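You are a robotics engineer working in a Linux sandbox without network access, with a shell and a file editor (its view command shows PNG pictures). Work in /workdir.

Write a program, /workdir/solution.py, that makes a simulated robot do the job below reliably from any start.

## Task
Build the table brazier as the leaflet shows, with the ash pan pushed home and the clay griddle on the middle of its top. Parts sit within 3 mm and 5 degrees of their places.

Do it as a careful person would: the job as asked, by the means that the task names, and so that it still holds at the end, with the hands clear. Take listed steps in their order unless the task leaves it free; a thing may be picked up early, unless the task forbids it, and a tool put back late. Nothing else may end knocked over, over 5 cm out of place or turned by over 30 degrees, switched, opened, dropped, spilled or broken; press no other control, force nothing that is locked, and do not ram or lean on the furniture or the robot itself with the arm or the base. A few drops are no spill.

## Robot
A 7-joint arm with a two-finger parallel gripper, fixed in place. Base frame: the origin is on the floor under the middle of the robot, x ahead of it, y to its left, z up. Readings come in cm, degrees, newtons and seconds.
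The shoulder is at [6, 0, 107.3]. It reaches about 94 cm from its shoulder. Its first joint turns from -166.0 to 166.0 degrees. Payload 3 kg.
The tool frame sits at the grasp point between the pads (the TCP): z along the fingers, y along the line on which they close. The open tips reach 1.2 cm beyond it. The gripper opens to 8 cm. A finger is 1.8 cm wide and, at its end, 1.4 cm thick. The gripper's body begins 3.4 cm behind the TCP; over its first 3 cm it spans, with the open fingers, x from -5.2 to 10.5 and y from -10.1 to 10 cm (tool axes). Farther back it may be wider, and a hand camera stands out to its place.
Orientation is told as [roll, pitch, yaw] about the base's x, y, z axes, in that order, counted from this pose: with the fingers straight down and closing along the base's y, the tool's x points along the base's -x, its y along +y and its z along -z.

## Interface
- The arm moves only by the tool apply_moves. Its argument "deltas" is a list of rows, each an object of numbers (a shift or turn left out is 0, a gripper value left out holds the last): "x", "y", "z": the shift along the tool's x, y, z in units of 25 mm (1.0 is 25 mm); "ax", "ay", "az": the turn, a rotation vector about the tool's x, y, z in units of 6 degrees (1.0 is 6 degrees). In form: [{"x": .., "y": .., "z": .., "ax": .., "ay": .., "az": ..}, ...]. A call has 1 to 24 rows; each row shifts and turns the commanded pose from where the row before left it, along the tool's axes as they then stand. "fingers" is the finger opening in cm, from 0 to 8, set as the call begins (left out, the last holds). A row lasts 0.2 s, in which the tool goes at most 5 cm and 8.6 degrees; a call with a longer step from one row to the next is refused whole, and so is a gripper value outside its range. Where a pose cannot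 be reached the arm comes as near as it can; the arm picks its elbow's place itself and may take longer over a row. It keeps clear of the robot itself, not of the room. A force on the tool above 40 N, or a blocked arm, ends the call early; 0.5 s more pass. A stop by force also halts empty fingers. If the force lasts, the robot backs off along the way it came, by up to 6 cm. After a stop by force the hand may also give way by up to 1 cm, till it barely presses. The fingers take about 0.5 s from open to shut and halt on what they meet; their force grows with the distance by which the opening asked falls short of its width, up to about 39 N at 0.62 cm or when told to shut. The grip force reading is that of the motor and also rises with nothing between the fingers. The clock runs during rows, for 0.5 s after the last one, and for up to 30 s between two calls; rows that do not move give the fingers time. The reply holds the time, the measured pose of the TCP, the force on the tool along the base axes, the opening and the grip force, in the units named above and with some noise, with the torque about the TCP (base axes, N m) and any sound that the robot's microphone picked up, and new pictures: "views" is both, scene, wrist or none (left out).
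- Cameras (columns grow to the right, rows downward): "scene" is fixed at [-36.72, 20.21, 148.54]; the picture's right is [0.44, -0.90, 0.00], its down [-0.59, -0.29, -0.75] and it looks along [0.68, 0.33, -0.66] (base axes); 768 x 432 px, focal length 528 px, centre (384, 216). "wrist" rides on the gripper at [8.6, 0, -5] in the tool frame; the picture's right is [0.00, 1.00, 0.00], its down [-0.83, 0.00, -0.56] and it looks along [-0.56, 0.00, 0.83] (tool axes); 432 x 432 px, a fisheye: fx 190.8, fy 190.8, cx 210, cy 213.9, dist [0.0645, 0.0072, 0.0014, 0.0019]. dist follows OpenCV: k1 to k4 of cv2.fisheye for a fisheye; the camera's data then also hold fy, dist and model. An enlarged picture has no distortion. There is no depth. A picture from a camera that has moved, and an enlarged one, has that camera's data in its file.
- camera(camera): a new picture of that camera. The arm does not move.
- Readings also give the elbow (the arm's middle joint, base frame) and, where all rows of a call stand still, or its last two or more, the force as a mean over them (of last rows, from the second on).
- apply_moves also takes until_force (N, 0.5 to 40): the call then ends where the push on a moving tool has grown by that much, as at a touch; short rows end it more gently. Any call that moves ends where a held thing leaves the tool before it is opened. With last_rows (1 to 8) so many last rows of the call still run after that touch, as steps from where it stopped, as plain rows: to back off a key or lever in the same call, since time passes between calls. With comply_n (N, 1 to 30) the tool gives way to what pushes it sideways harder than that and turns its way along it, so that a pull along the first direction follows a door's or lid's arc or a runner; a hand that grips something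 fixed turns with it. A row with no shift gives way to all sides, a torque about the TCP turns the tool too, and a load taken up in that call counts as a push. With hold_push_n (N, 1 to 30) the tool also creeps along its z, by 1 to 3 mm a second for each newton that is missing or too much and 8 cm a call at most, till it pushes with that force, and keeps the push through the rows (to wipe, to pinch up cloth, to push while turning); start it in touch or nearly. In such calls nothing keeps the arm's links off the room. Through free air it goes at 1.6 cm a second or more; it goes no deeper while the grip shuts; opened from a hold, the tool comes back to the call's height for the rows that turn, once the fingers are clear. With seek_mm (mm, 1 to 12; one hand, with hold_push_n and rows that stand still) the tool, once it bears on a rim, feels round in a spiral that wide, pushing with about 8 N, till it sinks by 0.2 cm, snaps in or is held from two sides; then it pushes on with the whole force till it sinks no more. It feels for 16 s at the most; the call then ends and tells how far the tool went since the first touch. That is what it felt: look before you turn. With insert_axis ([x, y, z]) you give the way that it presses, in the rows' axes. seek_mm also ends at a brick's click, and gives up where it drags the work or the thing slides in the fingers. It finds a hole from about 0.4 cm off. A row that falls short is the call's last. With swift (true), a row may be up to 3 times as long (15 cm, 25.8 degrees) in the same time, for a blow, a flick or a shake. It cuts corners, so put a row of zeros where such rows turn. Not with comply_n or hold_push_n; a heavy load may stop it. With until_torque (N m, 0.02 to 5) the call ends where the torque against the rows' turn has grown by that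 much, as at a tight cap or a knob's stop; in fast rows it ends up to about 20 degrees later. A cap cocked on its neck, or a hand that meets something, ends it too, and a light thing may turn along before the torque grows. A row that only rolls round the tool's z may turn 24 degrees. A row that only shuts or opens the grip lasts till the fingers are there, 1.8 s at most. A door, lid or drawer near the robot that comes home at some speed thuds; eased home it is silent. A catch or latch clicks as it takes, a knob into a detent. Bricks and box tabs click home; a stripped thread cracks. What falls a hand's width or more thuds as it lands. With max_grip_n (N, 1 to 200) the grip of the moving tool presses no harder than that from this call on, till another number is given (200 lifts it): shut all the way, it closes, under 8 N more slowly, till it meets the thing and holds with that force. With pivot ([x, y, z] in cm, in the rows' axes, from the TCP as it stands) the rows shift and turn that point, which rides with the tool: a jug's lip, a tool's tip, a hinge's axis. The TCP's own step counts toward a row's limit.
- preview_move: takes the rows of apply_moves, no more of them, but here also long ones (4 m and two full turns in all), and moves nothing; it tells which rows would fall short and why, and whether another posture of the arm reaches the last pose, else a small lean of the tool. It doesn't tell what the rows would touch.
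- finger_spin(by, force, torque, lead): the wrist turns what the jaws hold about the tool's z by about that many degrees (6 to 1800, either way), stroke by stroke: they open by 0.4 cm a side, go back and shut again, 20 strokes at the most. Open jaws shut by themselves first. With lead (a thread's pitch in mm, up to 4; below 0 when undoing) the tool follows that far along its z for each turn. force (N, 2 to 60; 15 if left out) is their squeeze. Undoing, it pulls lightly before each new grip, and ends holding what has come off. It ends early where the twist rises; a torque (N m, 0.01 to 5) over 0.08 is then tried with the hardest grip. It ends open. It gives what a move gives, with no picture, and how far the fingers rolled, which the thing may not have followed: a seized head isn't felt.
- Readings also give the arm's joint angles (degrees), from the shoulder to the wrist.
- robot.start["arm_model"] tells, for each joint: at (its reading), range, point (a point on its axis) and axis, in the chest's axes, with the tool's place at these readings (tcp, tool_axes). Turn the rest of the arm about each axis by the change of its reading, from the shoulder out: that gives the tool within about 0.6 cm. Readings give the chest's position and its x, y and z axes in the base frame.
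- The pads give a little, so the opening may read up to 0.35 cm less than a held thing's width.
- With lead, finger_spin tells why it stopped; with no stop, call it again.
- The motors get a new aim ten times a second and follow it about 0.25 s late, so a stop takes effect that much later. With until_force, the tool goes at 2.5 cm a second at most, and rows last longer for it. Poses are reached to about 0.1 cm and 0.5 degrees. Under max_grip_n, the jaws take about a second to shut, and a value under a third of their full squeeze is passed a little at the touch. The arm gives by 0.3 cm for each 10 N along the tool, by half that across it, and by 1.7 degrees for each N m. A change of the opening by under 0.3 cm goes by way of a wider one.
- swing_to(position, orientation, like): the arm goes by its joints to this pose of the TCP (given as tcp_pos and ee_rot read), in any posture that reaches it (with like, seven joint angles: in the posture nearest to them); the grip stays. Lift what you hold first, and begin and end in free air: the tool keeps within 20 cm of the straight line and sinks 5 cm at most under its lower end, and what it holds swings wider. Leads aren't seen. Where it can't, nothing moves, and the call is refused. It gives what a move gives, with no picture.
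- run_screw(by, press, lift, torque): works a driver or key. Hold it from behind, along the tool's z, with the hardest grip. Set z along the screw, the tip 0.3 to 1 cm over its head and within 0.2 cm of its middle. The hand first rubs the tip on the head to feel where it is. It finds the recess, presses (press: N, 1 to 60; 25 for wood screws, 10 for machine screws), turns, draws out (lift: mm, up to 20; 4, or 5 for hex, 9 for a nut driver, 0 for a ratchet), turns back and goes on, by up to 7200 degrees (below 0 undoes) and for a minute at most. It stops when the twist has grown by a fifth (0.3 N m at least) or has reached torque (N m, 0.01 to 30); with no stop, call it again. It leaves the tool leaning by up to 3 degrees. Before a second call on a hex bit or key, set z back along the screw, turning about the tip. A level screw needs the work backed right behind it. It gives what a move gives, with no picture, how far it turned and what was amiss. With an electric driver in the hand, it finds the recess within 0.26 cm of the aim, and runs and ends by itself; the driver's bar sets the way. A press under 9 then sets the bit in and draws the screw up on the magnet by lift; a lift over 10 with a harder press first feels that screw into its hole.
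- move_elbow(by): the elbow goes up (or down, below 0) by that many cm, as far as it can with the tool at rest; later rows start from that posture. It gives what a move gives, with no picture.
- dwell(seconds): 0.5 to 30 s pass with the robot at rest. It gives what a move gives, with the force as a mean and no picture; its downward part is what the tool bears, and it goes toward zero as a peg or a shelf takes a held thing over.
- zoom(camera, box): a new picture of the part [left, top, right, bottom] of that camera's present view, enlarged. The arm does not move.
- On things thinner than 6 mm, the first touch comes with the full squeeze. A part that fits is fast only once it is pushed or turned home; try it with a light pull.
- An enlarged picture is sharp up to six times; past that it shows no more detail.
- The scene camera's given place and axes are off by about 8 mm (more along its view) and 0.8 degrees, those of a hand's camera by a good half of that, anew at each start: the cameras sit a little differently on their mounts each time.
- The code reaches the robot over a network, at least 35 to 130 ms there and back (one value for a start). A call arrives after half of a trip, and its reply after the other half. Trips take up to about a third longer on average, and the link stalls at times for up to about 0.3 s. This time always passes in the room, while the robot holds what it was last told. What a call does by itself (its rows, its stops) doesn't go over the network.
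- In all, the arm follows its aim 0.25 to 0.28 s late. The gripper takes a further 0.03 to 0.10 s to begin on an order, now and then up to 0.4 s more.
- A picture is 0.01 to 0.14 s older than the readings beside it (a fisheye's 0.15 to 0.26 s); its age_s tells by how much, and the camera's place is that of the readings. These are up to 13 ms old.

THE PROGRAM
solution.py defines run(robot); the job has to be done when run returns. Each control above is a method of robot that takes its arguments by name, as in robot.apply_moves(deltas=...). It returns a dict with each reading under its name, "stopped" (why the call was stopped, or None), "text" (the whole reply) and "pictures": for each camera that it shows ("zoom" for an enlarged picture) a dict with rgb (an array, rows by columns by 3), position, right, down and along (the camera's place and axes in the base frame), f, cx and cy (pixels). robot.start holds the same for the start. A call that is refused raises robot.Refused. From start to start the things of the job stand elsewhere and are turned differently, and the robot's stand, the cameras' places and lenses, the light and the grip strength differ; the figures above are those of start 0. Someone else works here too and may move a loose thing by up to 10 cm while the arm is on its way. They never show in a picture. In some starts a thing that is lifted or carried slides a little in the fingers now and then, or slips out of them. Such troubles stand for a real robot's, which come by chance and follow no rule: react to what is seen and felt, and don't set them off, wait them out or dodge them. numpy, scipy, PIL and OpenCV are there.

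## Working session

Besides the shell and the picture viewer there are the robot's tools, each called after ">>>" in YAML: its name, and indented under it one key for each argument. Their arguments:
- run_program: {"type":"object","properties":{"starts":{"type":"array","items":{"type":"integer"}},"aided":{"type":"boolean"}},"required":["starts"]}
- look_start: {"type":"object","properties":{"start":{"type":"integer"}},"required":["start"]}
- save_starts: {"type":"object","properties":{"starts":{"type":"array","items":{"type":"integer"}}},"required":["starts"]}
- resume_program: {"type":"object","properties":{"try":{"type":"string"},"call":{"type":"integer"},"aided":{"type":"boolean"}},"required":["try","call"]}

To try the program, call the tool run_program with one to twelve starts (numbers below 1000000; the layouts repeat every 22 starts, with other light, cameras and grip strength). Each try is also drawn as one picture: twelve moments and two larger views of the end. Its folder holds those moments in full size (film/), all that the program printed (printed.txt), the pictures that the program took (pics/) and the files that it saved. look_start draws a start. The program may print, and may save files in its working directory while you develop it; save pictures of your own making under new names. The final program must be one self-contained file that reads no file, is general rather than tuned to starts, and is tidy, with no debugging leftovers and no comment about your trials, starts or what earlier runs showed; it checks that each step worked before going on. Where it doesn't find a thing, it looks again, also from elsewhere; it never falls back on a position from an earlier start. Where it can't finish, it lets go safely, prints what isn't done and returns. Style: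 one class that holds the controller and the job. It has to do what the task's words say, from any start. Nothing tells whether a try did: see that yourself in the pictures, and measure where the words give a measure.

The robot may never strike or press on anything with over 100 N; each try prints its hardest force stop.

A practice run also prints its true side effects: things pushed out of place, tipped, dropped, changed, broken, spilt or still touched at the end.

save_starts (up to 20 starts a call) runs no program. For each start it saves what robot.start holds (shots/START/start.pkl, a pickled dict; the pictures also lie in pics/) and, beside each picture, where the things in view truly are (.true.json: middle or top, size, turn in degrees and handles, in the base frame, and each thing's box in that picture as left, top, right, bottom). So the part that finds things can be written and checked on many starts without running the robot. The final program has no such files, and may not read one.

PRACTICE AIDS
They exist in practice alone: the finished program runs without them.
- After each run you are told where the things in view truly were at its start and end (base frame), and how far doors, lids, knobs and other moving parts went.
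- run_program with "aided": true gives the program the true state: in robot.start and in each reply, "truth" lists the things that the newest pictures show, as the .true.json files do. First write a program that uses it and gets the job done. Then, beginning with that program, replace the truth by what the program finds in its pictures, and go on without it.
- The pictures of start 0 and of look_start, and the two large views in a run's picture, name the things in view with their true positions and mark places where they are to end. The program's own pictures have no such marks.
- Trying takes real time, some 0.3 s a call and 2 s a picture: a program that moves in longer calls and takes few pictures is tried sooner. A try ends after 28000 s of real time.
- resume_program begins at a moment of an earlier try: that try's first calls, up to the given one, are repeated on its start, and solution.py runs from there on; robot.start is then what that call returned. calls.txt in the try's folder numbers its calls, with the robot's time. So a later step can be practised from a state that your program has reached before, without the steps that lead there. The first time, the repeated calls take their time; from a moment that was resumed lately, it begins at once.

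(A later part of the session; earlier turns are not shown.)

```bash
cd /workdir; cat src/a_head* src/c_parts* src/g_plan*
```

```text
"""Builds the table brazier.

Every part is found by fitting its shape to the hand camera's pictures, once on the
table and once more in the fingers, and is then brought home under force control.
Lengths are in cm, angles in degrees, poses are 4 x 4 matrices in the robot's frame.
"""
from itertools import compress, product
from types import SimpleNamespace as Record

import cv2
import numpy as np
from numpy.linalg import inv as inverse
from scipy import ndimage
from scipy.spatial import KDTree
from scipy.spatial.transform import Rotation

X, Y, Z = np.eye(3)


# ---------------------------------------------------------------- poses

def shift(x=0.0, y=0.0, z=0.0):
    pose = np.eye(4)
    pose[:3, 3] = x, y, z
    return pose


def turn(axis, degrees):
    pose = np.eye(4)
    pose[:3, :3] = cv2.Rodrigues(np.radians(degrees) * np.asarray(axis, float))[0]
    return pose


def nudge(step):
    """The pose of a shift (cm) and a rotation vector (radians)."""
    pose = shift(*step[:3])
    pose[:3, :3] = cv2.Rodrigues(np.array(step[3:], float))[0]
    return pose


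def carry(pose, points):
    return np.asarray(points, float) @ pose[:3, :3].T + pose[:3, 3]


def rotation_vector(matrix):
    return Rotation.from_matrix(matrix[:3, :3]).as_rotvec()


def gap(a, b):
    """Distance and angle between two poses."""
    between = inverse(a) @ b
    return np.linalg.norm(between[:3, 3]), np.degrees(np.linalg.norm(rotation_vector(between)))


def aside(a, b):
    """How far the one pose is from lying straight above the other; a turn counts at 6 cm from its axis."""
    return np.linalg.norm(a[:2, 3] - b[:2, 3]) + gap(a, b)[1] / 10


def heading(vector):
    return np.degrees(np.arctan2(vector[1], vector[0]))


def slant(vector):
    """Angle between a unit vector and straight up."""
    return np.degrees(np.arccos(np.clip(vector[2], -1, 1)))


def wrap(degrees):
    return (degrees + 180) % 360 - 180


def unit(vector):
    return vector / np.maximum(np.linalg.norm(vector, axis=-1, keepdims=True), 1e-9)


# ---------------------------------------------------------------- the kit

FLOOR, POST_TOP, PIN_TOP = 1.8, 10.9, 11.9     # heights on the base, from the table
GROOVE = 6.6                                   # from the base's middle to a wall's plane
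WALL_HEIGHT, LEDGE = 9.0, 3.8                  # from a wall's lower edge
SHEET = 0.12                                   # half a wall's thickness
HANDLE_OUT, HANDLE_UP = 1.7, 6.8
RACK_FLOOR, RACK_TOP, RACK_SLOTS = 0.8, 2.2, (-6.0, -2.75, 0.45, 5.05)
FRAME_HEIGHT = 2.1
UPRIGHT = turn(X, 90)
QUARTERS = [turn(Z, angle) for angle in (0, 90, 180, 270)]


def fourfold(corner):
    return [tuple(carry(quarter, (*point, 0))[:2]) for quarter in QUARTERS for point in corner]


def rounded_square(half, radius):
    return fourfold(circle(half - radius, half - radius, radius, 8)[:3])


def base_shape():
    """Origin on the table amid the posts; the apron points along -y."""
    plate = rounded_square(7.8, 0.8)
    plate[9:9] = [(-5, -7.8), (-5, -10.5), (5, -10.5), (5, -7.8)]
    solids = [prism(plate, 1.2, FLOOR - 0.02, IRON, blocks=[(-7.8, 7.8, -7.8, 7.8), (-5, 5, -10.5, -7.8)])]
    for quarter in QUARTERS:
        solids += [block(5.8, 7.39, 5.8, 7.39, FLOOR, POST_TOP - 0.01, IRON, place=quarter, ends=(1,)),
                   prism(circle(6.95, 6.95, 0.3, 12), POST_TOP, PIN_TOP - 0.12, ANY, place=quarter, ends=(1,))]
    return shape(*solids)


def wall_shape(tint, notch=False, handle=False):
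    """Origin amid the lower edge, z up, y towards the outside. Bare steel mirrors, so its top edge shines."""
    plate = [(6, 0), (6.3, 0.6), (6.3, WALL_HEIGHT), (-6.3, WALL_HEIGHT), (-6.3, 0.6), (-6, 0)]
    blocks = None
    if notch:
        plate += [(-4.3, 0), (-4.3, 3), (4.3, 3), (4.3, 0)]
        blocks = [(-6.3, 6.3, 3, WALL_HEIGHT), (-6.3, -4.3, 0, 3), (4.3, 6.3, 0, 3)]
    solids = [prism(plate, -SHEET, SHEET, tint, place=UPRIGHT, blocks=blocks)]
    if tint == ANY:
        solids.append(block(-6.3, 6.3, -SHEET, SHEET, WALL_HEIGHT + 0.002, WALL_HEIGHT + 0.004, SHINE))
    if handle:
        rod = circle(0, 0, 0.17, 12)
        solids += [block(-4, 4, -1.5, -0.1, LEDGE - 0.25, LEDGE, tint),
                   prism(rod, -2.1, 2.1, METAL, place=shift(0, HANDLE_OUT, HANDLE_UP) @ turn(Y, 90), ends=())]
        solids += [prism(rod, 0.1, 1.3, METAL, place=shift(x, 0, HANDLE_UP) @ turn(X, -90), ends=())
                   for x in (-2.5, 2.5)]
    return shape(*solids)


def cornered(wall):
    """A wall with the short edges across its corners: all that tells how it sits when it is seen edge on."""
    def across(z, faces, shade):
        edges = [[(side * 6.3, y, z), (side * 6.3, y + 0.01, z), *(unit(np.array(pair, float)) * (side, 1, 1))]
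                 for side in (1, -1) for y in np.linspace(-0.03, 0.02, 8) for pair in faces]
        return Record(edges=np.array(edges), tint=shade, boxes=[(4 * Z, 4 * Z)])
    corners = shape(across(WALL_HEIGHT, [(X, Z), (X, -Z)], ANY), across(0.6, [(5 * X + Z, 2 * X - Z)], wall.tints[0]))
    return joined(wall, corners, np.eye(4))


def pan_shape():
    """Origin under the middle of the front plate's back; the tray lies along +y."""
    return shape(block(-3.98, 3.98, 0, 12.03, 0, 2.32, METAL), block(-4.8, 4.8, -0.22, 0, 0, 3.4, RED),
                 block(-0.65, 0.65, -2.72, -0.22, 0.5, 2.48, BROWN))


def grate_shape():
    """The fin stands along x."""
    slots = [rectangle(x - 0.4, x + 0.4, y, y + 4.2) for x in np.arange(-3, 4) * 1.5 for y in (-5, 0.8)]
    return shape(prism(fourfold([(6.3, 5.65), (5.65, 5.65), (5.65, 6.3)]), 0, 0.4, IRON, holes=slots),
                 block(-1.3, 1.3, -0.48, 0.48, 0.4, 3, IRON, ends=(1,)), spacing=0.4)


def frame_shape():
    holes = [rounded_square(5.2, 0.3)] + [circle(x, y, 0.4, 12) for x, y in fourfold([(6.95, 6.95)])]
    bands = [(-7.8, 7.8, 5.2, 7.8), (-7.8, 7.8, -7.8, -5.2), (5.2, 7.8, -5.2, 5.2), (-7.8, -5.2, -5.2, 5.2)]
    return shape(prism(rounded_square(7.8, 0.5), 0, 0.3, RED, holes=holes, blocks=bands),
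                 *[block(5.32, 7.68, -0.28, 0.28, 0.3, FRAME_HEIGHT - 0.03, RED, place=quarter, ends=(1,))
                   for quarter in QUARTERS])


def griddle_shape():
    """The lugs stand on the x axis."""
    dish = [(-x, x, -y, y) for x, y in ((8.0, 2.1), (7.1, 4.2), (5.8, 5.8), (4.2, 7.1), (2.1, 8.0))]
    rim = prism(circle(0, 0, 8.3, 90), 1.25, 1.28, CLAY, blocks=dish)
    rim.boxes.append(((-5.2, -5.2, 0), (5.2, 5.2, 1.2)))
    return shape(rim, *[block(7.25, 8.1, -1.5, 1.5, 1.3, 2.95, CLAY, place=half, ends=(1,)) for half in QUARTERS[::2]])


def rack_shape():
    ribs = [block(-7.46, 7.46, y + side - 0.28, y + side + 0.28, RACK_FLOOR, RACK_TOP, ANY, ends=(1,))
            for y in RACK_SLOTS for side in (-0.48, 0.48)]
    return shape(block(-7.5, 7.5, -8, 8, 0, RACK_FLOOR, ANY), *ribs, spacing=0.6)


def leaflet_shape():
    """Origin amid the lower edge; the board lies in the x-y plane and faces +z."""
    return shape(block(-21, 21, 0, 30, -0.3, 0, PAPER), spacing=1.0)


def table_shape():
    """Origin on the front edge, which alone is drawn; y points inwards."""
    front = Record(edges=np.array([[(-45, 0, 0), (45, 0, 0), -Y, Z]], float), tint=ANY, boxes=[((-99, 0, -75), (99, 199, 0))])
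    return shape(front, spacing=1.0)


SHAPES = {"base": base_shape(), "pierced wall": wall_shape(ANY), "handle wall": wall_shape(BLUE, handle=True),
          "draught wall": wall_shape(RED, notch=True), "ash pan": pan_shape(), "grate": grate_shape(),
          "pot frame": frame_shape(), "griddle": griddle_shape(), "rack": rack_shape(),
          "leaflet": leaflet_shape(), "table": table_shape()}
FALLEN = {**SHAPES, "pierced wall": wall_shape(METAL)}
HOLES = np.array([(1.4 * column, 0, z) for z in (5.5, 7.0) for column in range(-3, 4)])
VENTS = shape(*[prism(circle(x, z, 0.28, 8)[::-1], -SHEET, SHEET, ANY, place=UPRIGHT) for x, _, z in HOLES])
LEAFLET = shift(3, 20.3, 0.45) @ turn(X, 60.6)      # where it leans, seen from the base




# ---------------------------------------------------------------- grips and places

PAD = 0.3                                      # from the TCP to the middle of the pads
SWING = 30                                     # the hand's angle to the normal of a wall that hangs by its handle
PAN_SHORT = 5.5                                # how far from home the pan is put down, to be pushed
LEANS = [(sign * tilt, 0) for tilt in (5, 10, 20, 30, 45) for sign in (1, -1)] + [(0, 0), (0, -15), (0, 15)]
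SCOOPS = ((0, 1.4), (0, 2.6), (15, 3), (30, 5), (30, 8), (45, 8), (60, 8))      # angle and opening
WALL_PLACES = {side: turn(Z, angle) @ shift(0, GROOVE, FLOOR)
               for side, angle in (("back", 0), ("left", 90), ("front", 180), ("right", -90))}
PLACES = {"pierced wall": WALL_PLACES["back"], "draught wall": WALL_PLACES["front"],
          "ash pan": shift(0, -GROOVE - 0.1, FLOOR), "grate": shift(z=FLOOR + LEDGE),
          "pot frame": shift(z=POST_TOP), "griddle": shift(z=POST_TOP + FRAME_HEIGHT)}
STEPS = [("pierced wall", WALL_PLACES["back"]), ("handle wall", WALL_PLACES["right"]),
         ("handle wall", WALL_PLACES["left"])] + list(PLACES.items())[1:]
ENTRIES = {"pierced wall": POST_TOP - FLOOR, "draught wall": POST_TOP - FLOOR, "handle wall": POST_TOP - FLOOR,
           "grate": POST_TOP - FLOOR - LEDGE, "pot frame": PIN_TOP - POST_TOP, "griddle": 0.0}
SYMMETRY = {"pierced wall": QUARTERS[::2], "draught wall": QUARTERS[::2], "handle wall": QUARTERS[:1],
            "ash pan": QUARTERS[:1], "grate": QUARTERS[::2], "pot frame": QUARTERS, "griddle": QUARTERS[::2]}


def pinch(x, y, floor, yaw, tilt, width, spare, cost=0.0, frame=np.eye(4)):
    """A grip whose finger tips end just above `floor`. At yaw 0 it closes along the part's y.

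    The open hand comes to `pose`, from above or for the last `run_in` cm along its fingers. It then feels
    `feel` cm deeper, or goes through the poses of `scoop`, and shuts. Lifted, it holds the part in `carried`.
    The part hangs by `hang` on its way, and is let go `short` cm above its place.
    """
    lean = np.radians(abs(tilt))
    height = floor + (TIP - PAD) * np.cos(lean) + 0.9 * np.sin(lean)
    pose = frame @ shift(x, y, height) @ turn(Z, yaw) @ DOWN @ turn(Y, tilt) @ shift(z=-PAD)
    play = (0.4, 0.06, 0.3, 0.15, 4, 0.3) if width < 0.5 else (0.4, 0.15, 0.4, 3, 6, 1.5)
    return Record(pose=pose, carried=pose, run_in=0, feel=0, scoop=[], rise=[], hang=np.eye(4), short=0, width=width,
                  opening=width + spare, release=width + spare, cost=cost + abs(tilt) / 60, play=play)


def approach(grip, pose):
    """The tool poses by which the open hand comes to its grip on a part that has this pose."""
    goal = pose @ grip.pose
    near = goal @ shift(z=-grip.run_in) if grip.run_in else shift(z=2.5) @ goal
    return [shift(z=3.5) @ near, near, goal]


def roomy(grips, item):
    """Those of the grips in which the hand's body keeps clear of the part itself."""
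    return [grip for grip in grips if clearance(blocks_at(grip.carried, HAND), blocks_at(np.eye(4), item.part.boxes)) > 0.3]


def by_the_handle(item, yaw, tilt, steep, back):
    """A grip on the ends of a lying wall's handle.

    Lifted, the wall swings down till it meets the finger tips. Lest it pry itself out there, the hand turns
    along with it till it is this steep, drawing back for room. Upright, its weight would turn it again, so it
    is kept hanging aslant until the grooves hold its lower edge.
    """
    def swung(degrees):
        return shift(0, 0.85, HANDLE_UP) @ turn(X, -degrees) @ shift(0, -0.85, -HANDLE_UP)

    def risen(share):
        sunk = lowest(blocks_of([item])) - lowest(blocks_at(item.pose @ swung(share * whole), item.part.boxes))
        offset = sunk * Z + share * back * (np.cross(item.pose[:3, 0], Z) + 0.4 * Z)
        return shift(*offset @ item.pose[:3, :3]) @ swung(max(share * whole - swing, 0)) @ grip.pose

    grip = pinch(0, 0, 0, yaw, 0, 5.4, 1.4, (abs(tilt - 16) + 2 * (60 - steep) + back) / 50)
    tips = shift(0, SHEET + 0.17 + 0.9 * abs(np.sin(np.radians(tilt))), HANDLE_UP - 0.1)
    grip.pose = tips @ turn(X, -90 - tilt) @ turn(Z, yaw) @ DOWN @ shift(z=-TIP)
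    whole = max(steep - 90 + slant(item.pose[:3, 2]), 0)
    swing = min(SWING + tilt, whole)
    grip.carried, grip.hang = swung(-swing) @ grip.pose, turn(X, 13)
    grip.rise = [risen(share) for share in np.linspace(0, 1, 8)[1:]]
    return grip


def scooping(grip, edge, span, upper, angle, opening):
    """The grip, made by putting one open finger under an edge and raising the wall by this angle about the far one."""
    def raised(degrees):
        return edge @ shift(z=-span) @ turn(X, -upper * degrees) @ shift(z=span) @ inverse(edge)

    last = raised(angle) @ grip.carried
    rises = np.linspace(0, max(angle - np.degrees(np.arcsin((opening / 2 - SHEET) / span)), 0), 4)
    track = np.array([carry(raised(rise), edge[:3, 3]) for rise in rises])
    scoop = [shift(*point - track[-1]) @ last for point in track] if angle else []
    start = shift(*-0.4 * upper * raised(angle)[:3, 1]) @ scoop[0] if angle else last
    return Record(**{**vars(grip), "pose": start, "scoop": scoop, "run_in": 2.4, "opening": opening,
                     "cost": grip.cost + angle / 120 + 0.3 * (opening < 2)})


def by_the_rim(item):
    """Grips on the top and side edges of a fallen wall. Held by its side, it slides the last way down its grooves."""
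    edges = [(shift(x, 0, WALL_HEIGHT), WALL_HEIGHT, (0, 25, -25), abs(x) / 12) for x in (0, 2.4, -2.4, 4.7, -4.7)]
    edges += [(shift(6.3 * side, 0, z) @ turn(Y, 90 * side), 12.6, (0, 25, -25, 50, -50), 0.6 + (8 - z) / 4)
              for side in (1, -1) for z in (7.8, 6, 4)]
    grips = []
    for edge, span, tilts, cost in edges:
        for grip in roomy([pinch(0, 0, -1.85, yaw, tilt, 0.2, 1.1, cost, edge) for yaw in (0, 180) for tilt in tilts], item):
            if span > WALL_HEIGHT:
                grip.short = PIN_TOP + 0.4 - FLOOR - lowest(blocks_at(grip.carried, hand_boxes(1.3)[len(HAND):]))
            grips += [scooping(grip, edge, span, np.sign(item.pose[2, 1]), angle, opening) for angle, opening in SCOOPS
                      if grip.short < 7.6 and (angle < 20 or not grip.short or lies_flat(item))]
    return grips


def by_the_notch(item):
    """Grips from the notch to the top edge of a draught wall that lies flat."""
    flat = shift(z=6) @ turn(X, -90 * np.sign(item.pose[2, 1]))
    grips = [pinch(x, 0, 0.35, yaw, 0, 6.0, 1.4, abs(x) / 8, flat) for x in (0, 2.5, -2.5) for yaw in (0, 180)]
    return [Record(**{**vars(grip), "feel": 0.8}) for grip in grips]


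def grips_for(item):
    """The ways to hold a part as it rests."""
    if item.kind.endswith("wall"):
        grips = by_the_rim(item) if item.fallen else []
        if item.kind == "handle wall" and lies(item) and item.pose[2, 1] > 0.5:
            grips += [by_the_handle(item, yaw, tilt, steep, back) for yaw in (90, -90) for tilt in range(-32, 33, 8)
                      for steep, back in ((60, 0), (60, 2.5), (42, 0))]
        elif not item.fallen:
            depths = (1.85,) if item.kind == "handle wall" else (3.5, 2.5, 1.7)
            grips += roomy([pinch(0, 0, WALL_HEIGHT - depth, yaw, tilt, 0.2, 1.1, (3.5 - depth) / 2)
                            for depth in depths for yaw in (0, 180) for tilt in range(-30, 31, 10)], item)
        return grips
    if item.kind == "ash pan":
        return [pinch(0, -1.6, 0.45, yaw, tilt, 1.3, 2.0) for yaw in (90, -90) for tilt in range(-42, 43, 7)]
    if item.kind == "grate":
        return [pinch(0, 0, 1.5, yaw, tilt, 2.6 if yaw % 180 else 0.96, 2.0, 0.2 * (yaw % 180 > 0))
                for yaw in (0, 90, 180, 270) for tilt in (0, -5, 5, -15, 15, -25, 25, -35, 35, -45, 45)]
    if item.kind == "pot frame":
        return [pinch(6.5, 0, 0.5, yaw, tilt, 2.36, 1.8, frame=quarter)
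                for quarter in QUARTERS for yaw in (90, -90) for tilt in (-15, 0, 15)]
    return [pinch(7.68, 0, 1.45, yaw, tilt, 0.85, 1.8, frame=half)
            for half in QUARTERS[::2] for yaw in (90, -90) for tilt in (-15, 0, 15)]


def presses_for(item, away, facing):
    """Tool poses in which the shut fingers bear on a part, to slide it. `away` points from the robot."""
    if item.kind == "handle wall" and item.pose[2, 1] > 0:
        spots = [(carry(item.pose, (0, HANDLE_OUT, HANDLE_UP)) + 0.2 * Z, None)]
        spots += [(carry(item.pose, (x, SHEET, z)), item.pose[:3, 1]) for x, z in ((0, 4.2), (-3.6, 4.8), (3.6, 4.8))]
    elif item.kind == "grate":
        spots = [(carry(item.pose, 3 * Z), None), (carry(item.pose, 0.4 * Z) - 4.8 * away, Z)]
    else:
        up = np.sign(item.pose[2, 1])
        spots = [(carry(item.pose, (x, up * SHEET, z)), up * item.pose[:3, 1]) for x, z in ((0, 5.3), (-2.5, 5.3), (2.5, 5.3))]
    corners = np.array([(x, y, TIP) for x in (-0.9, 0.9) for y in (-1.4, 1.4)])
    presses = []
    for (number, (spot, normal)), yaw, (tilt, roll) in product(enumerate(spots), range(0, 360, 15), LEANS):
        pose = turn(Z, facing + yaw) @ DOWN @ turn(Y, tilt) @ turn(X, roll)
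        tips = carry(pose, corners)
        depth = tips @ (Z if normal is None else normal)
        pose[:3, 3] = spot - tips[depth < depth.min() + 0.05].mean(0)
        if clearance(blocks_at(shift(z=0.5) @ pose, hand_boxes(0)), blocks_of([item])) > 0.3:
            presses.append(bearing(pose, 0.3 * min(number, 1) + (abs(tilt) + 2 * abs(roll)) / 90))
    return presses


def bearing(pose, cost, way=None):
    """A pose of the shut fingers to slide a part from: on it, or beside it if they are to push it this way."""
    return Record(pose=pose, way=way, run_in=0, scoop=[], rise=[], opening=0, cost=cost)


def shoves_for(item, way):
    """Tool poses from which the shut fingers push a leaning wall lengthwise."""
    points, shoves = points_of(item), []
    for drop, yaw, lean in product((0.6, 1.2, 1.8, 2.6, 3.4), (0, 90, 180, 270), (0, 20, 40)):
        band = points[np.abs(points[:, 2] - points[:, 2].max() + drop) < 0.3]
        for spot, off in product(band[np.argsort(band @ way)[:1]], (0, 0.5, -0.5)):
            pose = turn(Z, heading(way)) @ turn(Y, -lean) @ turn(Z, yaw) @ DOWN
            pose[:3, 3] = spot + off * np.cross(Z, way) + (TIP - 0.9) * Z
            blocks = lambda back: blocks_at(shift(*-back * way) @ pose, hand_boxes(0))
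            back = next((back for back in np.arange(0.8, 4, 0.2) if clearance(blocks(back), blocks_of([item])) > 0.5), None)
            if back and clearance(blocks(back - 1.2)[len(HAND):], blocks_of([item])) < -0.2:
                shoves.append(bearing(shift(*-back * way) @ pose, abs(drop - 2.6) / 6 + lean / 90 + abs(off) / 2, way))
    return shoves


def pushes():
    """Tool poses, seen from the ash pan, in which the shut fingers' edge bears on the end of its knob."""
    return [shift(0, -2.72, 1.7) @ turn(X, lean) @ turn(Z, 90 * side) @ DOWN @ shift(0.9 * side, 0, -TIP)
            for lean in range(25, 61, 5) for side in (1, -1)]


def trials(kind):
    """Shifts to try one by one where a part bears on a rim instead of going in."""
    if kind.endswith("wall"):
        return [shift(x, y) for x, y in ((0, 0.05), (0, 0.2), (0, 0.1), (0.25, 0.2), (-0.25, 0.2), (0, 0.38), (0, -0.1),
                                         (0.45, 0.2), (-0.45, 0.2), (0, 0.2))]
    rings = [shift(x, y) for radius in (0.13, 0.27) for x, y in circle(0, 0, radius, 6)]
    return [np.eye(4)] * 2 + rings


def way_home(kind, goal, short=0):
    """The poses through which a part comes to its place, or this far above it, from a start in free air."""
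    if kind == "ash pan":
        return [goal @ shift(0, -y, 0.3) for y in (12.8, 9, PAN_SHORT)]
    return [shift(z=max(z * (ENTRIES[kind] + 1.2), short)) @ goal for z in (1, 0.5, 0)]


def between(start, goal, length, angle):
    """Even steps from one pose to another, none longer than these."""
    distance, turned = gap(start, goal)
    count = int(max(distance / length, turned / angle)) + 1
    step = inverse(start) @ goal
    whole = np.r_[step[:3, 3], rotation_vector(step)]
    return [start @ nudge(whole * (n + 1) / count) for n in range(count)]


def lengths(poses):
    """How far along a chain each of its poses lies."""
    return np.r_[0, np.cumsum([distance for distance, _ in map(gap, poses, poses[1:])])]


def paced(poses, length, angle):
    """Steps of an even size along a chain of poses, with a soft start and end."""
    sizes = [max(distance / length, turned / angle, 1e-6) for distance, turned in map(gap, poses, poses[1:])]
    marks = np.r_[0, np.cumsum(sizes)]
    speeds = np.ones(int(marks[-1]) + 2)
    speeds[[0, -1]] = 0.5
    steps = []
    for mark in np.cumsum(speeds) / speeds.sum() * marks[-1]:
        n = min(np.searchsorted(marks, mark, side="right") - 1, len(sizes) - 1)
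        step = inverse(poses[n]) @ poses[n + 1]
        steps.append(poses[n] @ nudge(np.r_[step[:3, 3], rotation_vector(step)] * (mark - marks[n]) / sizes[n]))
    return steps


def blocks_of(things):
    return np.concatenate([blocks_at(item.pose, item.part.boxes) for item in things] + [np.zeros((0, 5, 3))])


def footprint(things):
    """The outline round all these things: the part of the table that is known to be there."""
    return cv2.convexHull(np.concatenate([points_of(item)[:, :2] for item in things]).astype(np.float32))
```

```bash
cd /workdir; cat src/h_move* src/j_plan*
```

```text
# ---------------------------------------------------------------- the job

KIT = ("pot frame", "griddle", "draught wall", "handle wall", "handle wall", "pierced wall", "rack", "grate",
       "ash pan")
TOLERANCES = {"ash pan": 0.22, "griddle": 0.2, "grate": 0.8}      # the grate is dark, and its walls keep it in place
SEARCH_STANCES = (((26, 0, 85), (26, -70, 60), (26, 70, 60)), ((34, 0, 55), (32, -120, 70), (32, 120, 70), (36, 30, 80)))
TABLE_GUESS = 74.0
INLAND = 17.0                                  # the front wall, raised at the table's edge, could fall over it


class Builder:
    """Holds the robot and what is known of the table, and does the job."""

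    def __init__(self, robot):
        self.robot, self.reply = robot, robot.start
        self.arm = arm_from(robot.start)
        self.bias = np.eye(4)
        self.lenses = {"wrist": np.eye(4), "scene": np.eye(4)}
        self.things, self.done, self.attempts = [], [], []
        self.base = self.held = self.dropped = self.ground = None
        self.table = thing("table", shift(0, -99, TABLE_GUESS))

    # ------------------------------------------------------------ moving

    def reading(self):
        pose = shift(*self.reply["tcp_pos"])
        pose[:3, :3] = Rotation.from_euler("xyz", self.reply["ee_rot"], degrees=True).as_matrix()
        return pose @ DOWN

    def tool(self):
        return self.reading() @ self.bias

    def joints(self):
        return np.radians(self.reply["joint angles"])

    def level(self):
        return self.table.pose[2, 3]

    def others(self, *left_out):
        return [item for item in self.things if item is not self.held and all(item is not x for x in left_out)]

    def send(self, poses, **options):
        """Takes the tool through these poses, a row each. Tells whether nothing stopped it."""
        rows = []
        for before, after in zip([self.tool()] + poses, poses):
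            step = inverse(before) @ after
            values = np.r_[step[:3, 3] / 2.5, np.degrees(rotation_vector(step)) / 6]
            rows.append(dict(zip(("x", "y", "z", "ax", "ay", "az"), map(float, values))))
        for first in range(0, len(rows), 24):
            self.reply = self.robot.apply_moves(deltas=rows[first:first + 24], **options)
            if self.reply["stopped"]:
                break
        if self.held:
            item = self.held
            item.pose = self.tool() @ item.in_hand
            if "left the tool" in (self.reply["stopped"] or "") or self.reply["grip_width"] < 0.3 * item.grip.width:
                self.held, self.dropped = None, item
                raise RuntimeError(f"the {item.kind} slipped out of the fingers")
        return not self.reply["stopped"]

    def glide(self, goal, pace=1.5, **options):
        """A straight move at `pace` cm a row."""
        return self.send(between(self.tool(), goal, pace, 4 * pace if pace < 1.5 else 6), **options)

    def step(self, offset, pace=1.5, **options):
        """A straight move by an offset, with no turn."""
        return self.glide(shift(*offset) @ self.tool(), pace, **options)

    def bear(self, poses, force, **options):
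        """Takes the tool through these poses while it keeps pressing down with this force."""
        return self.send(poses, hold_push_n=force, insert_axis=(-self.tool()[2, :3]).tolist(), **options)

    def rest(self, rows=1, **options):
        self.reply = self.robot.apply_moves(deltas=[{"x": 0.0}] * rows, **options)

    def hand_room(self, tool, opening, obstacles):
        """The least gap between the hand and the obstacles or the table, which the fingers may come close to."""
        hand, table = blocks_at(tool, hand_boxes(opening)), blocks_of([self.table])
        body = clearance(hand[:len(HAND)], np.r_[obstacles, table])
        return body if body < -3 else min(body, clearance(hand[len(HAND):], obstacles), clearance(hand[len(HAND):], table) + 0.6)

    def arm_room(self, joints, obstacles, load=None):
        """The least gap between the wrist, with the blocks of its load, and the obstacles or the table."""
        solid = np.r_[obstacles, blocks_of([self.table])]
        return min(clearance(wrist_blocks(self.arm, joints), solid) - 0.5, 4 if load is None else clearance(load, solid))

    def ease(self, chains, openings, obstacles):
        """For chains of tool poses: how well the robot fits in at the worst of each; it does above 0.3."""
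        merits = np.full(len(chains), 1.5)
        for n, opening in enumerate(np.broadcast_to(openings, len(chains))):
            for tool in chains[n][::-1]:
                if merits[n] > 0:
                    merits[n] = min(merits[n], self.hand_room(tool, opening, obstacles))
        stops = [(n, tool) for n in np.flatnonzero(merits > 0) for tool in chains[n]]
        if stops:
            owners, (joints, slack) = [n for n, _ in stops], postures(self.arm, [tool for _, tool in stops])
            np.minimum.at(merits, owners, slack / 12)
            for n, angles in zip(owners, joints):
                if merits[n] > 0:
                    merits[n] = min(merits[n], self.arm_room(angles, obstacles))
        return merits

    def load(self, tool):
        """The blocks of what the hand holds, as it sits there and as it may come to hang."""
        item = self.held
        return item and np.concatenate([blocks_at(tool @ seat, item.part.boxes)
                                        for seat in (item.in_hand, inverse(item.grip.carried))])

    def inland(self, poses):
        """The poses, moved back so that the load does not hang near the table's edge."""
        walked, centre = lengths(poses), carry(inverse(self.tool()), middle(self.held))
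        depths = np.array([carry(inverse(self.table.pose) @ pose, centre)[1] for pose in poses])
        back = np.min([INLAND - depths, 2 * walked, 0.6 * (walked[-1] - walked)], 0)
        return [shift(*max(amount, 0) * self.table.pose[:3, 1]) @ pose for amount, pose in zip(back, poses)]

    def ways(self, goal):
        """Ways to a goal (up, across by the joints, down), the lowest first: their poses and rough joint angles."""
        start = self.tool()
        outer = np.array([self.joints(), postures(self.arm, goal)[0][0]])
        low, high = sorted((start[2, 3], goal[2, 3]))
        rises = sorted(product((0, 1.5, 3, 6, 9, 13, 18, 24), (0, 5)), key=sum)
        for top, inward in [(low, 0)] + [(high + rise, inward) for rise, inward in rises]:
            ends, inner = [start, goal], outer.copy()
            for n, pose in enumerate(ends):
                lift = max(top - pose[2, 3], 0) * Z - inward * outward(self.arm, pose)
                raised = [shift(*share * lift) @ pose for share in (1, 0.75, 0.5, 0.25)]
                angles, slack = postures(self.arm, raised, outer[n])
                if lift.any() and slack.max() > 2:
                    ends[n], inner[n] = raised[np.argmax(slack > 2)], angles[np.argmax(slack > 2)]
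            across = np.linspace(*inner, int(np.degrees(np.ptp(inner, axis=0).max()) / 4) + 3)[1:-1]
            arc = [ends[0], *forward(self.arm, across)[0], ends[1]]
            slope = 1.5 * np.minimum(lengths(arc), lengths(arc[::-1])[::-1])
            arc = [shift(z=np.clip(top - pose[2, 3], 0, most)) @ pose for pose, most in zip(arc, slope)]
            up, down = [start] + between(start, ends[0], 2, 9), between(ends[1], goal, 3, 9)
            poses = up + arc[1:] + down
            joints = np.r_[np.linspace(outer[0], inner[0], len(up)), across, np.linspace(inner[1], outer[1], len(down) + 1)]
            if self.held and self.held.kind == "draught wall":
                yield self.inland(poses), joints
                if top < high + 5:
                    continue
            yield poses, joints

    def route(self, goal):
        """The first way to a goal that keeps clear, or else the least bad one, and its merit."""
        obstacles, best = blocks_of(self.others()), (-9, None)
        for poses, seeds in self.ways(goal):
            joints, slack = postures(self.arm, poses, seeds)
            gaps = [min(self.hand_room(pose, self.reply["grip_width"], obstacles), self.arm_room(angles, obstacles, self.load(pose)))
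                    for pose, angles in zip(poses, joints)]
            wanted = [min(min(gaps[end], 0.6) + aside(pose, poses[end]) / 4 for end in (0, -1)) for pose in poses]
            lacking = np.maximum(np.minimum(wanted, 2) - gaps, 0)
            merit = -lacking.max() - lacking.sum() / 30 - 0.7 * np.any(slack[3:] < 0)
            best = max(best, (merit, poses), key=lambda way: way[0])
            if merit > -0.25:
                break
        return best

    def travel(self, goal, **options):
        merit, poses = self.route(goal)
        if merit < -3:
            raise RuntimeError("there is no free way for the arm")
        if merit < -0.8:
            options["until_force"] = 5
        if not self.send(paced(poses, *((2.5, 6) if self.held else (4, 8))), **options):
            raise RuntimeError(f"the arm was stopped on its way ({self.reply['stopped']})")
        distance, angle = gap(self.tool(), goal)
        if distance > 1.5 or angle > 4:
            raise RuntimeError("the arm did not arrive")

    # ------------------------------------------------------------ planning

    def cover(self, item, pose):
        """How many points of other walls lie over a lying wall in this pose, so that they would come up with it."""
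        points = [points_of(other) for other in self.others(item) if lies(other) and lies(item)]
        x, y, z = carry(inverse(pose), np.concatenate(points + [np.zeros((0, 3))])).T
        return np.sum((np.abs(x) < 6.9) & (np.abs(z - WALL_HEIGHT / 2) < 5.1) & (y * np.sign(pose[2, 1]) > SHEET))

    def holds(self, item, poses, grips):
        """For each pose of an item and each grip, how well the hand comes to it. What was tried before counts less."""
        chains = [[pose @ last for last in (grip.scoop + grip.rise)[-1:]] + approach(grip, pose) for pose in poses for grip in grips]
        merits = self.ease(chains, [grip.opening for grip in grips] * len(poses), blocks_of(self.others(item)))
        for attempt in self.attempts:
            merits -= 0.55 * np.array([np.abs((chain[-1] - attempt) * (5, 5, 5, 1)).max() < 0.8 for chain in chains])
        tall = blocks_of([other for other in self.others(item) if other.kind != "rack"])
        for n, (pose, grip) in enumerate(product(poses, grips)):
            if merits[n] > 0 and grip.scoop:
                raised = blocks_at(pose @ grip.scoop[-1] @ inverse(grip.carried), item.part.boxes)
                merits[n] = min(merits[n], 1 + 3 * clearance(raised, tall))
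        return merits.reshape(len(poses), len(grips)) - 2 * np.array([[self.cover(item, pose) > 2] for pose in poses])

    def fittings(self, item, places):
        """The grips on an item, each with one of these places and how well it brings the item there."""
        grips = [Record(**vars(grip), place=place @ twin)
                 for grip in grips_for(item) for place in places for twin in SYMMETRY[item.kind]]
        chains = np.array([[pose @ grip.carried for pose in way_home(item.kind, self.base.pose @ grip.place, grip.short)]
                           for grip in grips])
        _, firsts, alike = np.unique(chains.round(3), axis=0, return_index=True, return_inverse=True)
        merits = self.ease(chains[firsts], [grips[n].release for n in firsts], blocks_of(self.others(item)))
        for grip, merit in zip(grips, merits[alike.ravel()]):
            grip.merit = merit
        return grips

    def best_grip(self, item, grips, need):
        """The best of these grips among those that reach the item where it is, or None."""
        ranked = [(min(merit, grip.merit) + (merit + grip.merit) / 10 - grip.cost
                   - gap(item.pose, self.base.pose @ grip.place)[1] / 900, grip)
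                  for grip, merit in zip(grips, self.holds(item, [item.pose], grips)[0]) if merit > need]
        return max(ranked, key=lambda option: option[0])[1] if ranked else None

    def borne(self, item, pose):
        """Would the table, or the rack or the base if the item rests on that, bear it in this pose?"""
        centre = carry(pose @ inverse(item.pose), middle(item))
        if lowest(blocks_at(pose, item.part.boxes)) > self.level() + 0.6:
            if self.on_base(item):
                return np.abs(carry(inverse(self.base.pose), centre)[:2]).max() < 6
            return any(np.all(np.abs(carry(inverse(rack.pose), centre)[:2]) < (5.8, 4.6 if lies_flat(item) else 9))
                       for rack in self.things if rack.kind == "rack")
        return (cv2.pointPolygonTest(self.ground, tuple(centre[:2]), True) > 3
                or item.fallen and abs(carry(inverse(self.base.pose), centre)[0]) < 42
                and 2 < carry(inverse(self.table.pose), centre)[1] < 12)

    def free(self, item, poses, margin):
        """Those of the poses in which an item is borne and clear of all else."""
        obstacles = blocks_of(self.others(item))
        return [pose for pose in poses
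                if self.borne(item, pose) and clearance(blocks_at(pose, item.part.boxes), obstacles) > margin]

    def slide_for(self, item, grips, need, leans):
        """The shortest slide that brings an item within reach of one of the grips: a press and a shift, or None."""
        obstacles = blocks_of(self.others(item))
        if leans:
            ways, steps = [sign * unit(np.cross(item.pose[:3, 1], Z)) for sign in (1, -1)], np.arange(2, 5.1, 0.5)
            presses = [shove for way in ways for shove in shoves_for(item, way)]
        else:
            ways, steps = [self.base.pose[:3, :3] @ turn(Z, angle)[:3, 0] for angle in range(0, 360, 15)], np.arange(2, 27, 2)
            presses = presses_for(item, outward(self.arm, item.pose), heading(self.base.pose[:3, 0]))
        for press, merit in zip(presses, self.holds(item, [np.eye(4)], presses)[0]):
            press.merit = min(merit, 1) - press.cost if merit > need else -9
        presses = sorted((press for press in presses if press.merit > -9), key=lambda press: -press.merit)[:80]
        margin, best = min(0.8, clearance(blocks_of([item]), obstacles)) - 0.2, (-9, None)
        grips = list({np.array([grip.pose] + grip.rise).tobytes(): grip for grip in grips}.values())
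        costs = np.array([grip.cost for grip in grips]) - min(grip.cost for grip in grips)
        for length in steps if presses else ():
            poses = [shift(*length * way) @ item.pose for way in ways]
            kept = [bool(self.free(item, [pose], margin - 0.2 * leans)) for pose in poses]
            ways, poses = list(compress(ways, kept)), list(compress(poses, kept))
            if not ways or best[0] > 1.2 - length / 20:
                break
            merits = self.holds(item, poses, grips)
            merits = np.where(merits > need, np.minimum(merits, 1.2) - costs / 2, -9).max(1)
            for n in np.argsort(-merits)[:4]:
                if merits[n] - length / 20 > best[0] + 0.01:
                    fitting = [press for press in presses if press.way is None or press.way is ways[n]]
                    chains = [[shift(*part * length * ways[n]) @ press.pose for part in (1, 0.66, 0.33)] for press in fitting]
                    usable = np.flatnonzero(self.ease(chains, 0, obstacles) > need)
                    if len(usable):
                        best = merits[n] - length / 20, (fitting[usable[0]], length * ways[n])
        return best[1]

    def resting_places(self, item):
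        """Poses in which an item can be put down: a wall flat on the rack, all else on the table."""
        if item.kind.endswith("wall"):
            flat = shift(z=RACK_TOP + SHEET + 0.05) @ turn(X, 90 * np.sign(item.pose[2, 1])) @ shift(z=-WALL_HEIGHT / 2)
            return self.free(item, [rack.pose @ shift(x, y) @ turn(Z, yaw) @ flat for rack in self.things if rack.kind == "rack"
                                    for x in (0, 2.8, -2.8, 5.5, -5.5) for y in (0, 4.4, -4.4) for yaw in range(0, 360, 45)], 0)
        rest = RESTS[item.kind][0][0]
        return self.free(item, [self.base.pose @ shift(x, y) @ turn(Z, yaw) @ rest for x in range(-40, 51, 3)
                                for y in range(-20, 31, 3) for yaw in range(0, 360, 30)], 1.2)

    def stopover_for(self, item, grips, need):
        """A grip and a pose at which to put an item down, so that one of these grips reaches it; or None."""
        firsts = by_the_notch(item) if item.kind.endswith("wall") else grips_for(item)
        firsts = [grip for grip, merit in zip(firsts, self.holds(item, [item.pose], firsts)[0]) if merit > need]
        poses = self.resting_places(item) if firsts else []
        poses.sort(key=lambda pose: np.linalg.norm(pose[:2, 3] - item.pose[:2, 3]) + gap(pose, item.pose)[1] / 20)
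        best = None
        for batch in (poses[n:n + 30] for n in range(0, len(poses), 30)):
            for pose, later in zip(batch, self.holds(item, batch, grips).max(1)):
                if later > (best[0] if best else need):
                    merits = self.holds(item, [pose], firsts)[0]
                    n = np.argmax(np.minimum(merits, 1) - [grip.cost / 2 for grip in firsts] - 9 * (merits < need))
                    if min(later, merits[n]) > (best[0] if best else need):
                        best = min(later, merits[n]), firsts[n], pose
            if best and best[0] > 0.9:
                break
        return best and best[1:]
```

```bash
cd /workdir; cat src/k_handle* src/l_job*
```

```text
    # ------------------------------------------------------------ handling

    def come_to(self, item, grip, views):
        """Brings the hand above its place at an item, and looks once more. Gives the rest of the way."""
        self.travel(approach(grip, item.pose)[0], fingers=float(grip.opening))
        if not self.remeasure(item, views + self.look(points_of(item))):
            raise RuntimeError(f"the {item.kind} is no longer where it was")
        self.attempts.append(item.pose @ grip.pose)
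        return approach(grip, item.pose)[1:]

    def take(self, item, grip, views):
        """Grips an item and lifts it clear."""
        near, goal = self.come_to(item, grip, views)
        free = self.glide(near, until_force=6) and self.step(goal[:3, 3] - self.tool()[:3, 3], 0.4, until_force=5)
        if not free and gap(self.tool(), goal)[0] > 0.35:
            raise RuntimeError(f"the hand met something on the way to the {item.kind}")
        if grip.feel:
            self.glide(goal @ shift(z=grip.feel), 0.1, until_force=3)
        if grip.scoop:
            goal, self.dropped = item.pose @ grip.scoop[-1], item
            self.send(paced([self.tool()] + [item.pose @ pose for pose in grip.scoop], 0.3, 3), until_force=10)
            for opening in np.arange(grip.opening - 1.2, 0.6, -1.2):
                self.rest(fingers=float(opening))
        self.rest(4, fingers=0.0)
        if not max(0.3 * grip.width, grip.width - 0.5) < self.reply["grip_width"] < grip.width + 0.3:
            raise RuntimeError(f"the fingers did not get the {item.kind}")
        off = inverse(goal) @ self.tool()
        kept = np.r_[off[:3, 3], rotation_vector(off)] * (1, 0, 1, 0, 1, 0)
        height = ENTRIES[item.kind] + 1.2 if self.on_base(item) else 3
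        rise = [item.pose @ pose for pose in grip.rise]
        unsure = item.fallen or grip.width > 0.5
        become(item, thing(item.kind, item.pose))
        self.held, self.dropped, item.grip, item.source = item, None, grip, self.tool()
        item.in_hand = inverse(grip.carried @ nudge(kept))
        risen = not rise or self.send(paced([self.tool()] + rise, 0.4, 3), until_force=15)
        if not (risen and self.step(height * Z, 0.5, until_force=15)):
            raise RuntimeError(f"the {item.kind} did not come free")
        if unsure:
            self.sight(over_base=False)

    def on_base(self, item):
        return np.abs(carry(inverse(self.base.pose), middle(item))[:2]).max() < 7.5

    def servo(self, pose, tolerance=0.045):
        """Brings the held item to a pose, correcting until its lowest points are there."""
        item = self.held
        points = item.part.points[item.part.points[:, 2] < item.part.points[:, 2].min() + 0.05]
        slack = tolerance * np.array([3 if item.kind.endswith("wall") else 1, 1, 3])
        for attempt in range(7):
            error = (carry(inverse(pose) @ item.pose, points) - points).mean(0)
            if gap(pose, item.pose)[1] > 0.35 + 0.05 * attempt:
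                self.glide(pose @ inverse(item.in_hand), 0.4, until_force=6)
            elif np.any(np.abs(error) > slack):
                self.step(-pose[:3, :3] @ np.where(np.abs(error) > 0.2, error, 0.65 * error), 0.4, until_force=6)
            else:
                break

    def sweep(self, way):
        """Draws the held wall across the tops of the posts, bearing on them lightly. Tells whether it sank in."""
        item, rim = self.held, self.held.pose[2, 3]
        for _ in range(4):
            self.bear([shift(*length * way) @ self.tool() for length in (0.04, 0.08, 0.12)], 2)
            if item.pose[2, 3] < rim - 0.16:
                return True
        return False

    def enter(self, place):
        """Brings the held item's lower edge in between the posts or over the pins, feeling for the way."""
        item = self.held
        wall, aslant = item.kind.endswith("wall"), gap(item.grip.hang, np.eye(4))[1] > 1
        first, enough = 0.4 if aslant else 0.65, 1.4 if wall else 0.42

        def depth():
            return mouth[2, 3] - item.pose[2, 3]

        for number, offset in enumerate(trials(item.kind)):
            if wall or number < 2 or number % 3 == 0:
                self.sight()
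            mouth = shift(z=ENTRIES[item.kind]) @ self.base.pose @ place
            self.servo(shift(z=0.4) @ mouth @ offset @ item.grip.hang)
            self.step((depth() - first) * Z, 0.08, until_force=3)
            if wall and depth() < first - 0.2 and self.sweep(-mouth[:3, 1]) and depth() < first:
                self.step((depth() - first) * Z, 0.08, until_force=3)
            for force in (4, 6, 8) if aslant and depth() > 0.2 else ():
                upright = shift(*item.pose[:3, 3] - mouth[:3, 3] - 0.3 * Z) @ mouth
                poses = [pose @ inverse(item.in_hand) for pose in between(item.pose, upright, 0.1, 1.5)]
                if self.send(poses, until_force=force):
                    break
            for _ in range(3):
                if wall and 0.15 < depth() < enough and not self.step((depth() - enough - 0.2) * Z, 0.15, until_force=4):
                    self.bear([self.tool()] * 4, 4, comply_n=1.5)
            if depth() > enough:
                return
            self.step(max(depth() + 0.45, 0.8) * Z)
        raise RuntimeError(f"the {item.kind} does not go in")

    def sink(self, level):
        """Lowers the held item till it rests. Tells whether it does so at about this height."""
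        item, stalls = self.held, 0
        while stalls < 3:
            above = item.pose[2, 3] - level
            if above > 0.7 and not self.step(-(above - 0.45) * Z, 0.4, until_force=6):
                self.rest(4, comply_n=1.5)
            elif not self.step(-(item.pose[2, 3] - level + 0.5) * Z, 0.1, until_force=4) and item.pose[2, 3] < level + 0.35:
                return True
            stalls += item.pose[2, 3] - level > above - 0.4 or item.pose[2, 3] < level
        return False

    def let_go(self):
        item, self.held = self.held, None
        self.rest(3, fingers=float(item.grip.release))
        back = self.tool() @ shift(z=-(2.2 if item.grip.short else 0.8))
        self.send([back] + between(back, shift(z=5) @ back, 1.5, 6), until_force=10)

    def fit_in(self, place):
        """Brings the held item to its place on the base and lets go."""
        item = self.held
        self.travel(way_home(item.kind, self.base.pose @ place)[0] @ item.grip.hang @ inverse(item.in_hand))
        if item.kind == "ash pan":
            self.sight()
            outside, _, inside = way_home(item.kind, self.base.pose @ place)
            self.servo(outside, 0.06)
            if not self.step(inside[:3, 3] - outside[:3, 3], 0.3, until_force=5):
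                raise RuntimeError("the ash pan does not go through the notch")
            place = place @ shift(y=-PAN_SHORT)
        elif item.kind == "griddle":
            self.sight()
            self.servo(shift(z=0.5) @ self.base.pose @ place)
        else:
            self.enter(place)
        level = (self.base.pose @ place)[2, 3]
        if item.grip.short:
            self.step((level + item.grip.short - item.pose[2, 3]) * Z, 0.3, until_force=5)
        rests = not item.grip.short and self.sink(level)
        if not rests and not item.kind.endswith("wall"):
            raise RuntimeError(f"the {item.kind} does not come to rest where it should")
        self.let_go()
        if item.pose[2, 3] < level + 1:
            item.pose, item.placed = self.base.pose @ place, True
        else:
            self.dropped = item

    def put_down(self, pose):
        """Sets the held item down on the table or on the rack."""
        item = self.held
        self.travel(shift(z=3) @ pose @ inverse(item.in_hand))
        self.sink(pose[2, 3])
        self.let_go()
        become(item, thing(item.kind, pose, item.kind.endswith("wall")))

    def put_back(self):
        """Lowers the held item where it was taken, or else where it is, till it touches, and lets go."""
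        item = self.held
        try:
            if self.on_base(item):
                self.step(max(self.level() + PIN_TOP + 0.5 - item.pose[2, 3], 0) * Z, 0.5, until_force=15)
            self.travel(shift(z=4) @ item.source)
            self.servo(shift(z=4) @ item.source @ item.in_hand)
        except RuntimeError as mishap:
            print(mishap)
        if self.held:
            self.step((self.level() - lowest(blocks_of([item])) - 0.3) * Z, 0.3, until_force=4)
            self.let_go()
            self.dropped = item

    def push_home(self, pan):
        """Pushes the ash pan in with the shut fingers until it stops."""
        home = self.base.pose @ PLACES[pan.kind]
        short = -carry(inverse(home), pan.pose[:3, 3])[1]
        chains = [[shift(z=z) @ home @ shift(y=-y) @ push for y, z in ((short + 1, 3), (short + 1, 0), (0, 0))]
                  for push in pushes()]
        above, start, end = chains[np.argmax(self.ease(chains, 0, blocks_of(self.others(pan))))]
        self.travel(above, fingers=0.0)
        if not self.glide(start, 0.8, until_force=6):
            raise RuntimeError("the hand met something on the way to the ash pan's knob")
        for _ in range(4):
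            short = (end - self.tool())[:3, 3] @ home[:3, 1]
            if short < 0.9 or self.step(home[:3, 1] * (short - 0.8), 0.3, until_force=6):
                self.step(home[:3, 1] * 1.3, 0.08, until_force=4)
                break
        pan.pose = home @ shift(y=min(0, (self.tool() - end)[:3, 3] @ home[:3, 1]))
        self.step(-2 * home[:3, 1] + Z)

    def slide(self, item, press, offset, views):
        """Slides an item with the shut fingers, bearing on it or pushing it from the side."""
        _, goal = self.come_to(item, Record(**{**vars(press), "pose": inverse(item.pose) @ press.pose}), views)
        if not self.glide(shift(z=0.6 * (press.way is None)) @ goal, 0.8, until_force=5):
            raise RuntimeError(f"the hand met something on the way to the {item.kind}")
        if press.way is not None:
            self.step(0.6 * press.way, 0.3, until_force=6)
        elif self.step(-(1.1 + 2.5 * item.fallen) * Z, 0.1, until_force=4) or self.tool()[2, 3] > goal[2, 3] + 0.4:
            raise RuntimeError(f"the fingers did not come to bear on the {item.kind}")
        start = self.tool()
        if press.way is None:
            self.bear([start] * 3, 7)
            self.bear(between(self.tool(), shift(*offset) @ self.tool(), 0.4, 6), 7)
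        else:
            self.step(offset, 0.4, until_force=6)
        item.pose = shift(*(self.tool()[:2, 3] - start[:2, 3])) @ item.pose
        if press.way is not None:
            self.step(-0.7 * press.way)
        self.step(4 * Z, 1.0, until_force=10)

    # ------------------------------------------------------------ the job

    def offset(self, item, place):
        """How far an item is from a place; sixteen degrees count for a centimetre."""
        goals = [thing(item.kind, self.base.pose @ place @ twin) for twin in SYMMETRY[item.kind]]
        return min(max(np.linalg.norm(middle(item) - middle(goal)), gap(goal.pose, item.pose)[1] / 16) for goal in goals)

    def at_home(self, item, place):
        return self.offset(item, place) < TOLERANCES.get(item.kind, 0.3)

    def slides(self, item):
        """The ways in which an item may be slid: pushed lengthwise as it leans (True) or borne on (False)."""
        if not item.kind.endswith("wall"):
            return [False] * (item.kind == "grate" and not self.on_base(item))
        handle_up = item.kind == "handle wall" and item.pose[2, 1] > 0.9
        return [True] * bool(item.fallen and abs(item.pose[2, 1]) < 0.985 and not handle_up) + [False] * bool(lies_flat(item))

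    def advance(self, item, place, views):
        """Takes an item to its place, or else to where it can be taken from."""
        if item.kind == "ash pan" and item.placed:
            return self.push_home(item)
        goals = [place]
        if item.kind == "handle wall" and lies(item) and place is WALL_PLACES["right"]:
            goals.append(WALL_PLACES["left"])
        options = [self.fittings(item, [goal]) for goal in goals]
        for need, sideways in ((0.7, False), (0.3, False), (0.3, True), (0.1, True))[item.fallen:]:
            usable = [[grip for grip in grips if grip.merit > need and (sideways or not grip.short)] for grips in options]
            for grips in filter(None, usable):
                grip = self.best_grip(item, grips, need)
                if grip:
                    self.take(item, grip, views)
                    return self.fit_in(grip.place)
            grips = sum(usable, [])
            for leans in self.slides(item) if grips else ():
                slide = self.slide_for(item, grips, need, leans)
                if slide:
                    return self.slide(item, *slide, views)
            stopover = grips and item.kind not in ("pierced wall", "handle wall") and self.stopover_for(item, grips, need)
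            if stopover:
                self.take(item, stopover[0], views)
                return self.put_down(stopover[1])
        raise RuntimeError(f"the hand cannot get at the {item.kind}")

    def choose(self, kind):
        """The item of this kind to work on next: one that is begun, else the one that is easiest to take."""
        def waiting():
            return [item for item in self.things if item.kind == kind]

        def trouble(item):
            merit = self.holds(item, [item.pose], grips_for(item)).max()
            return 2 * lies(item) - 4 * item.placed - np.clip(merit, -0.5, 1) + self.cover(item, item.pose) / 100

        if not waiting():
            self.survey([])
        return min(waiting(), key=trouble, default=None)

    def recover(self):
        """Frees the hand after a mishap."""
        if self.held:
            self.put_back()
        else:
            self.step(4 * Z, 0.8, until_force=10, fingers=min(8.0, self.reply["grip_width"] + 1.5))

    def install(self, kind, place):
        """Works until a part of this kind is seen to sit in its place. Tells whether it does."""
        upset = False
        for _ in range(14):
            try:
                if upset:
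                    upset = False
                    self.recover()
                if self.dropped:
                    self.find_again()
                item = self.choose(kind)
                if item is None:
                    print(f"the {kind} is nowhere to be seen")
                    break
                views = self.locate(item, place)
                if self.at_home(item, place):
                    self.base.part, self.things = joined(self.base.part, item.part, place), self.others(item)
                    self.done.append(kind)
                    return True
                self.advance(item, place, views)
            except (RuntimeError, self.robot.Refused) as mishap:
                print(mishap)
                upset = True
        return False

    def build(self):
        self.survey(self.calibrate())
        self.ground = footprint(self.things)
        while len(self.done) < len(STEPS) and self.install(*STEPS[len(self.done)]):
            pass
        if self.held:
            self.put_back()
        if len(self.done) < len(STEPS):
            print("Not done:", ", ".join(kind for kind, _ in STEPS[len(self.done):]))


def run(robot):
    Builder(robot).build()
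```

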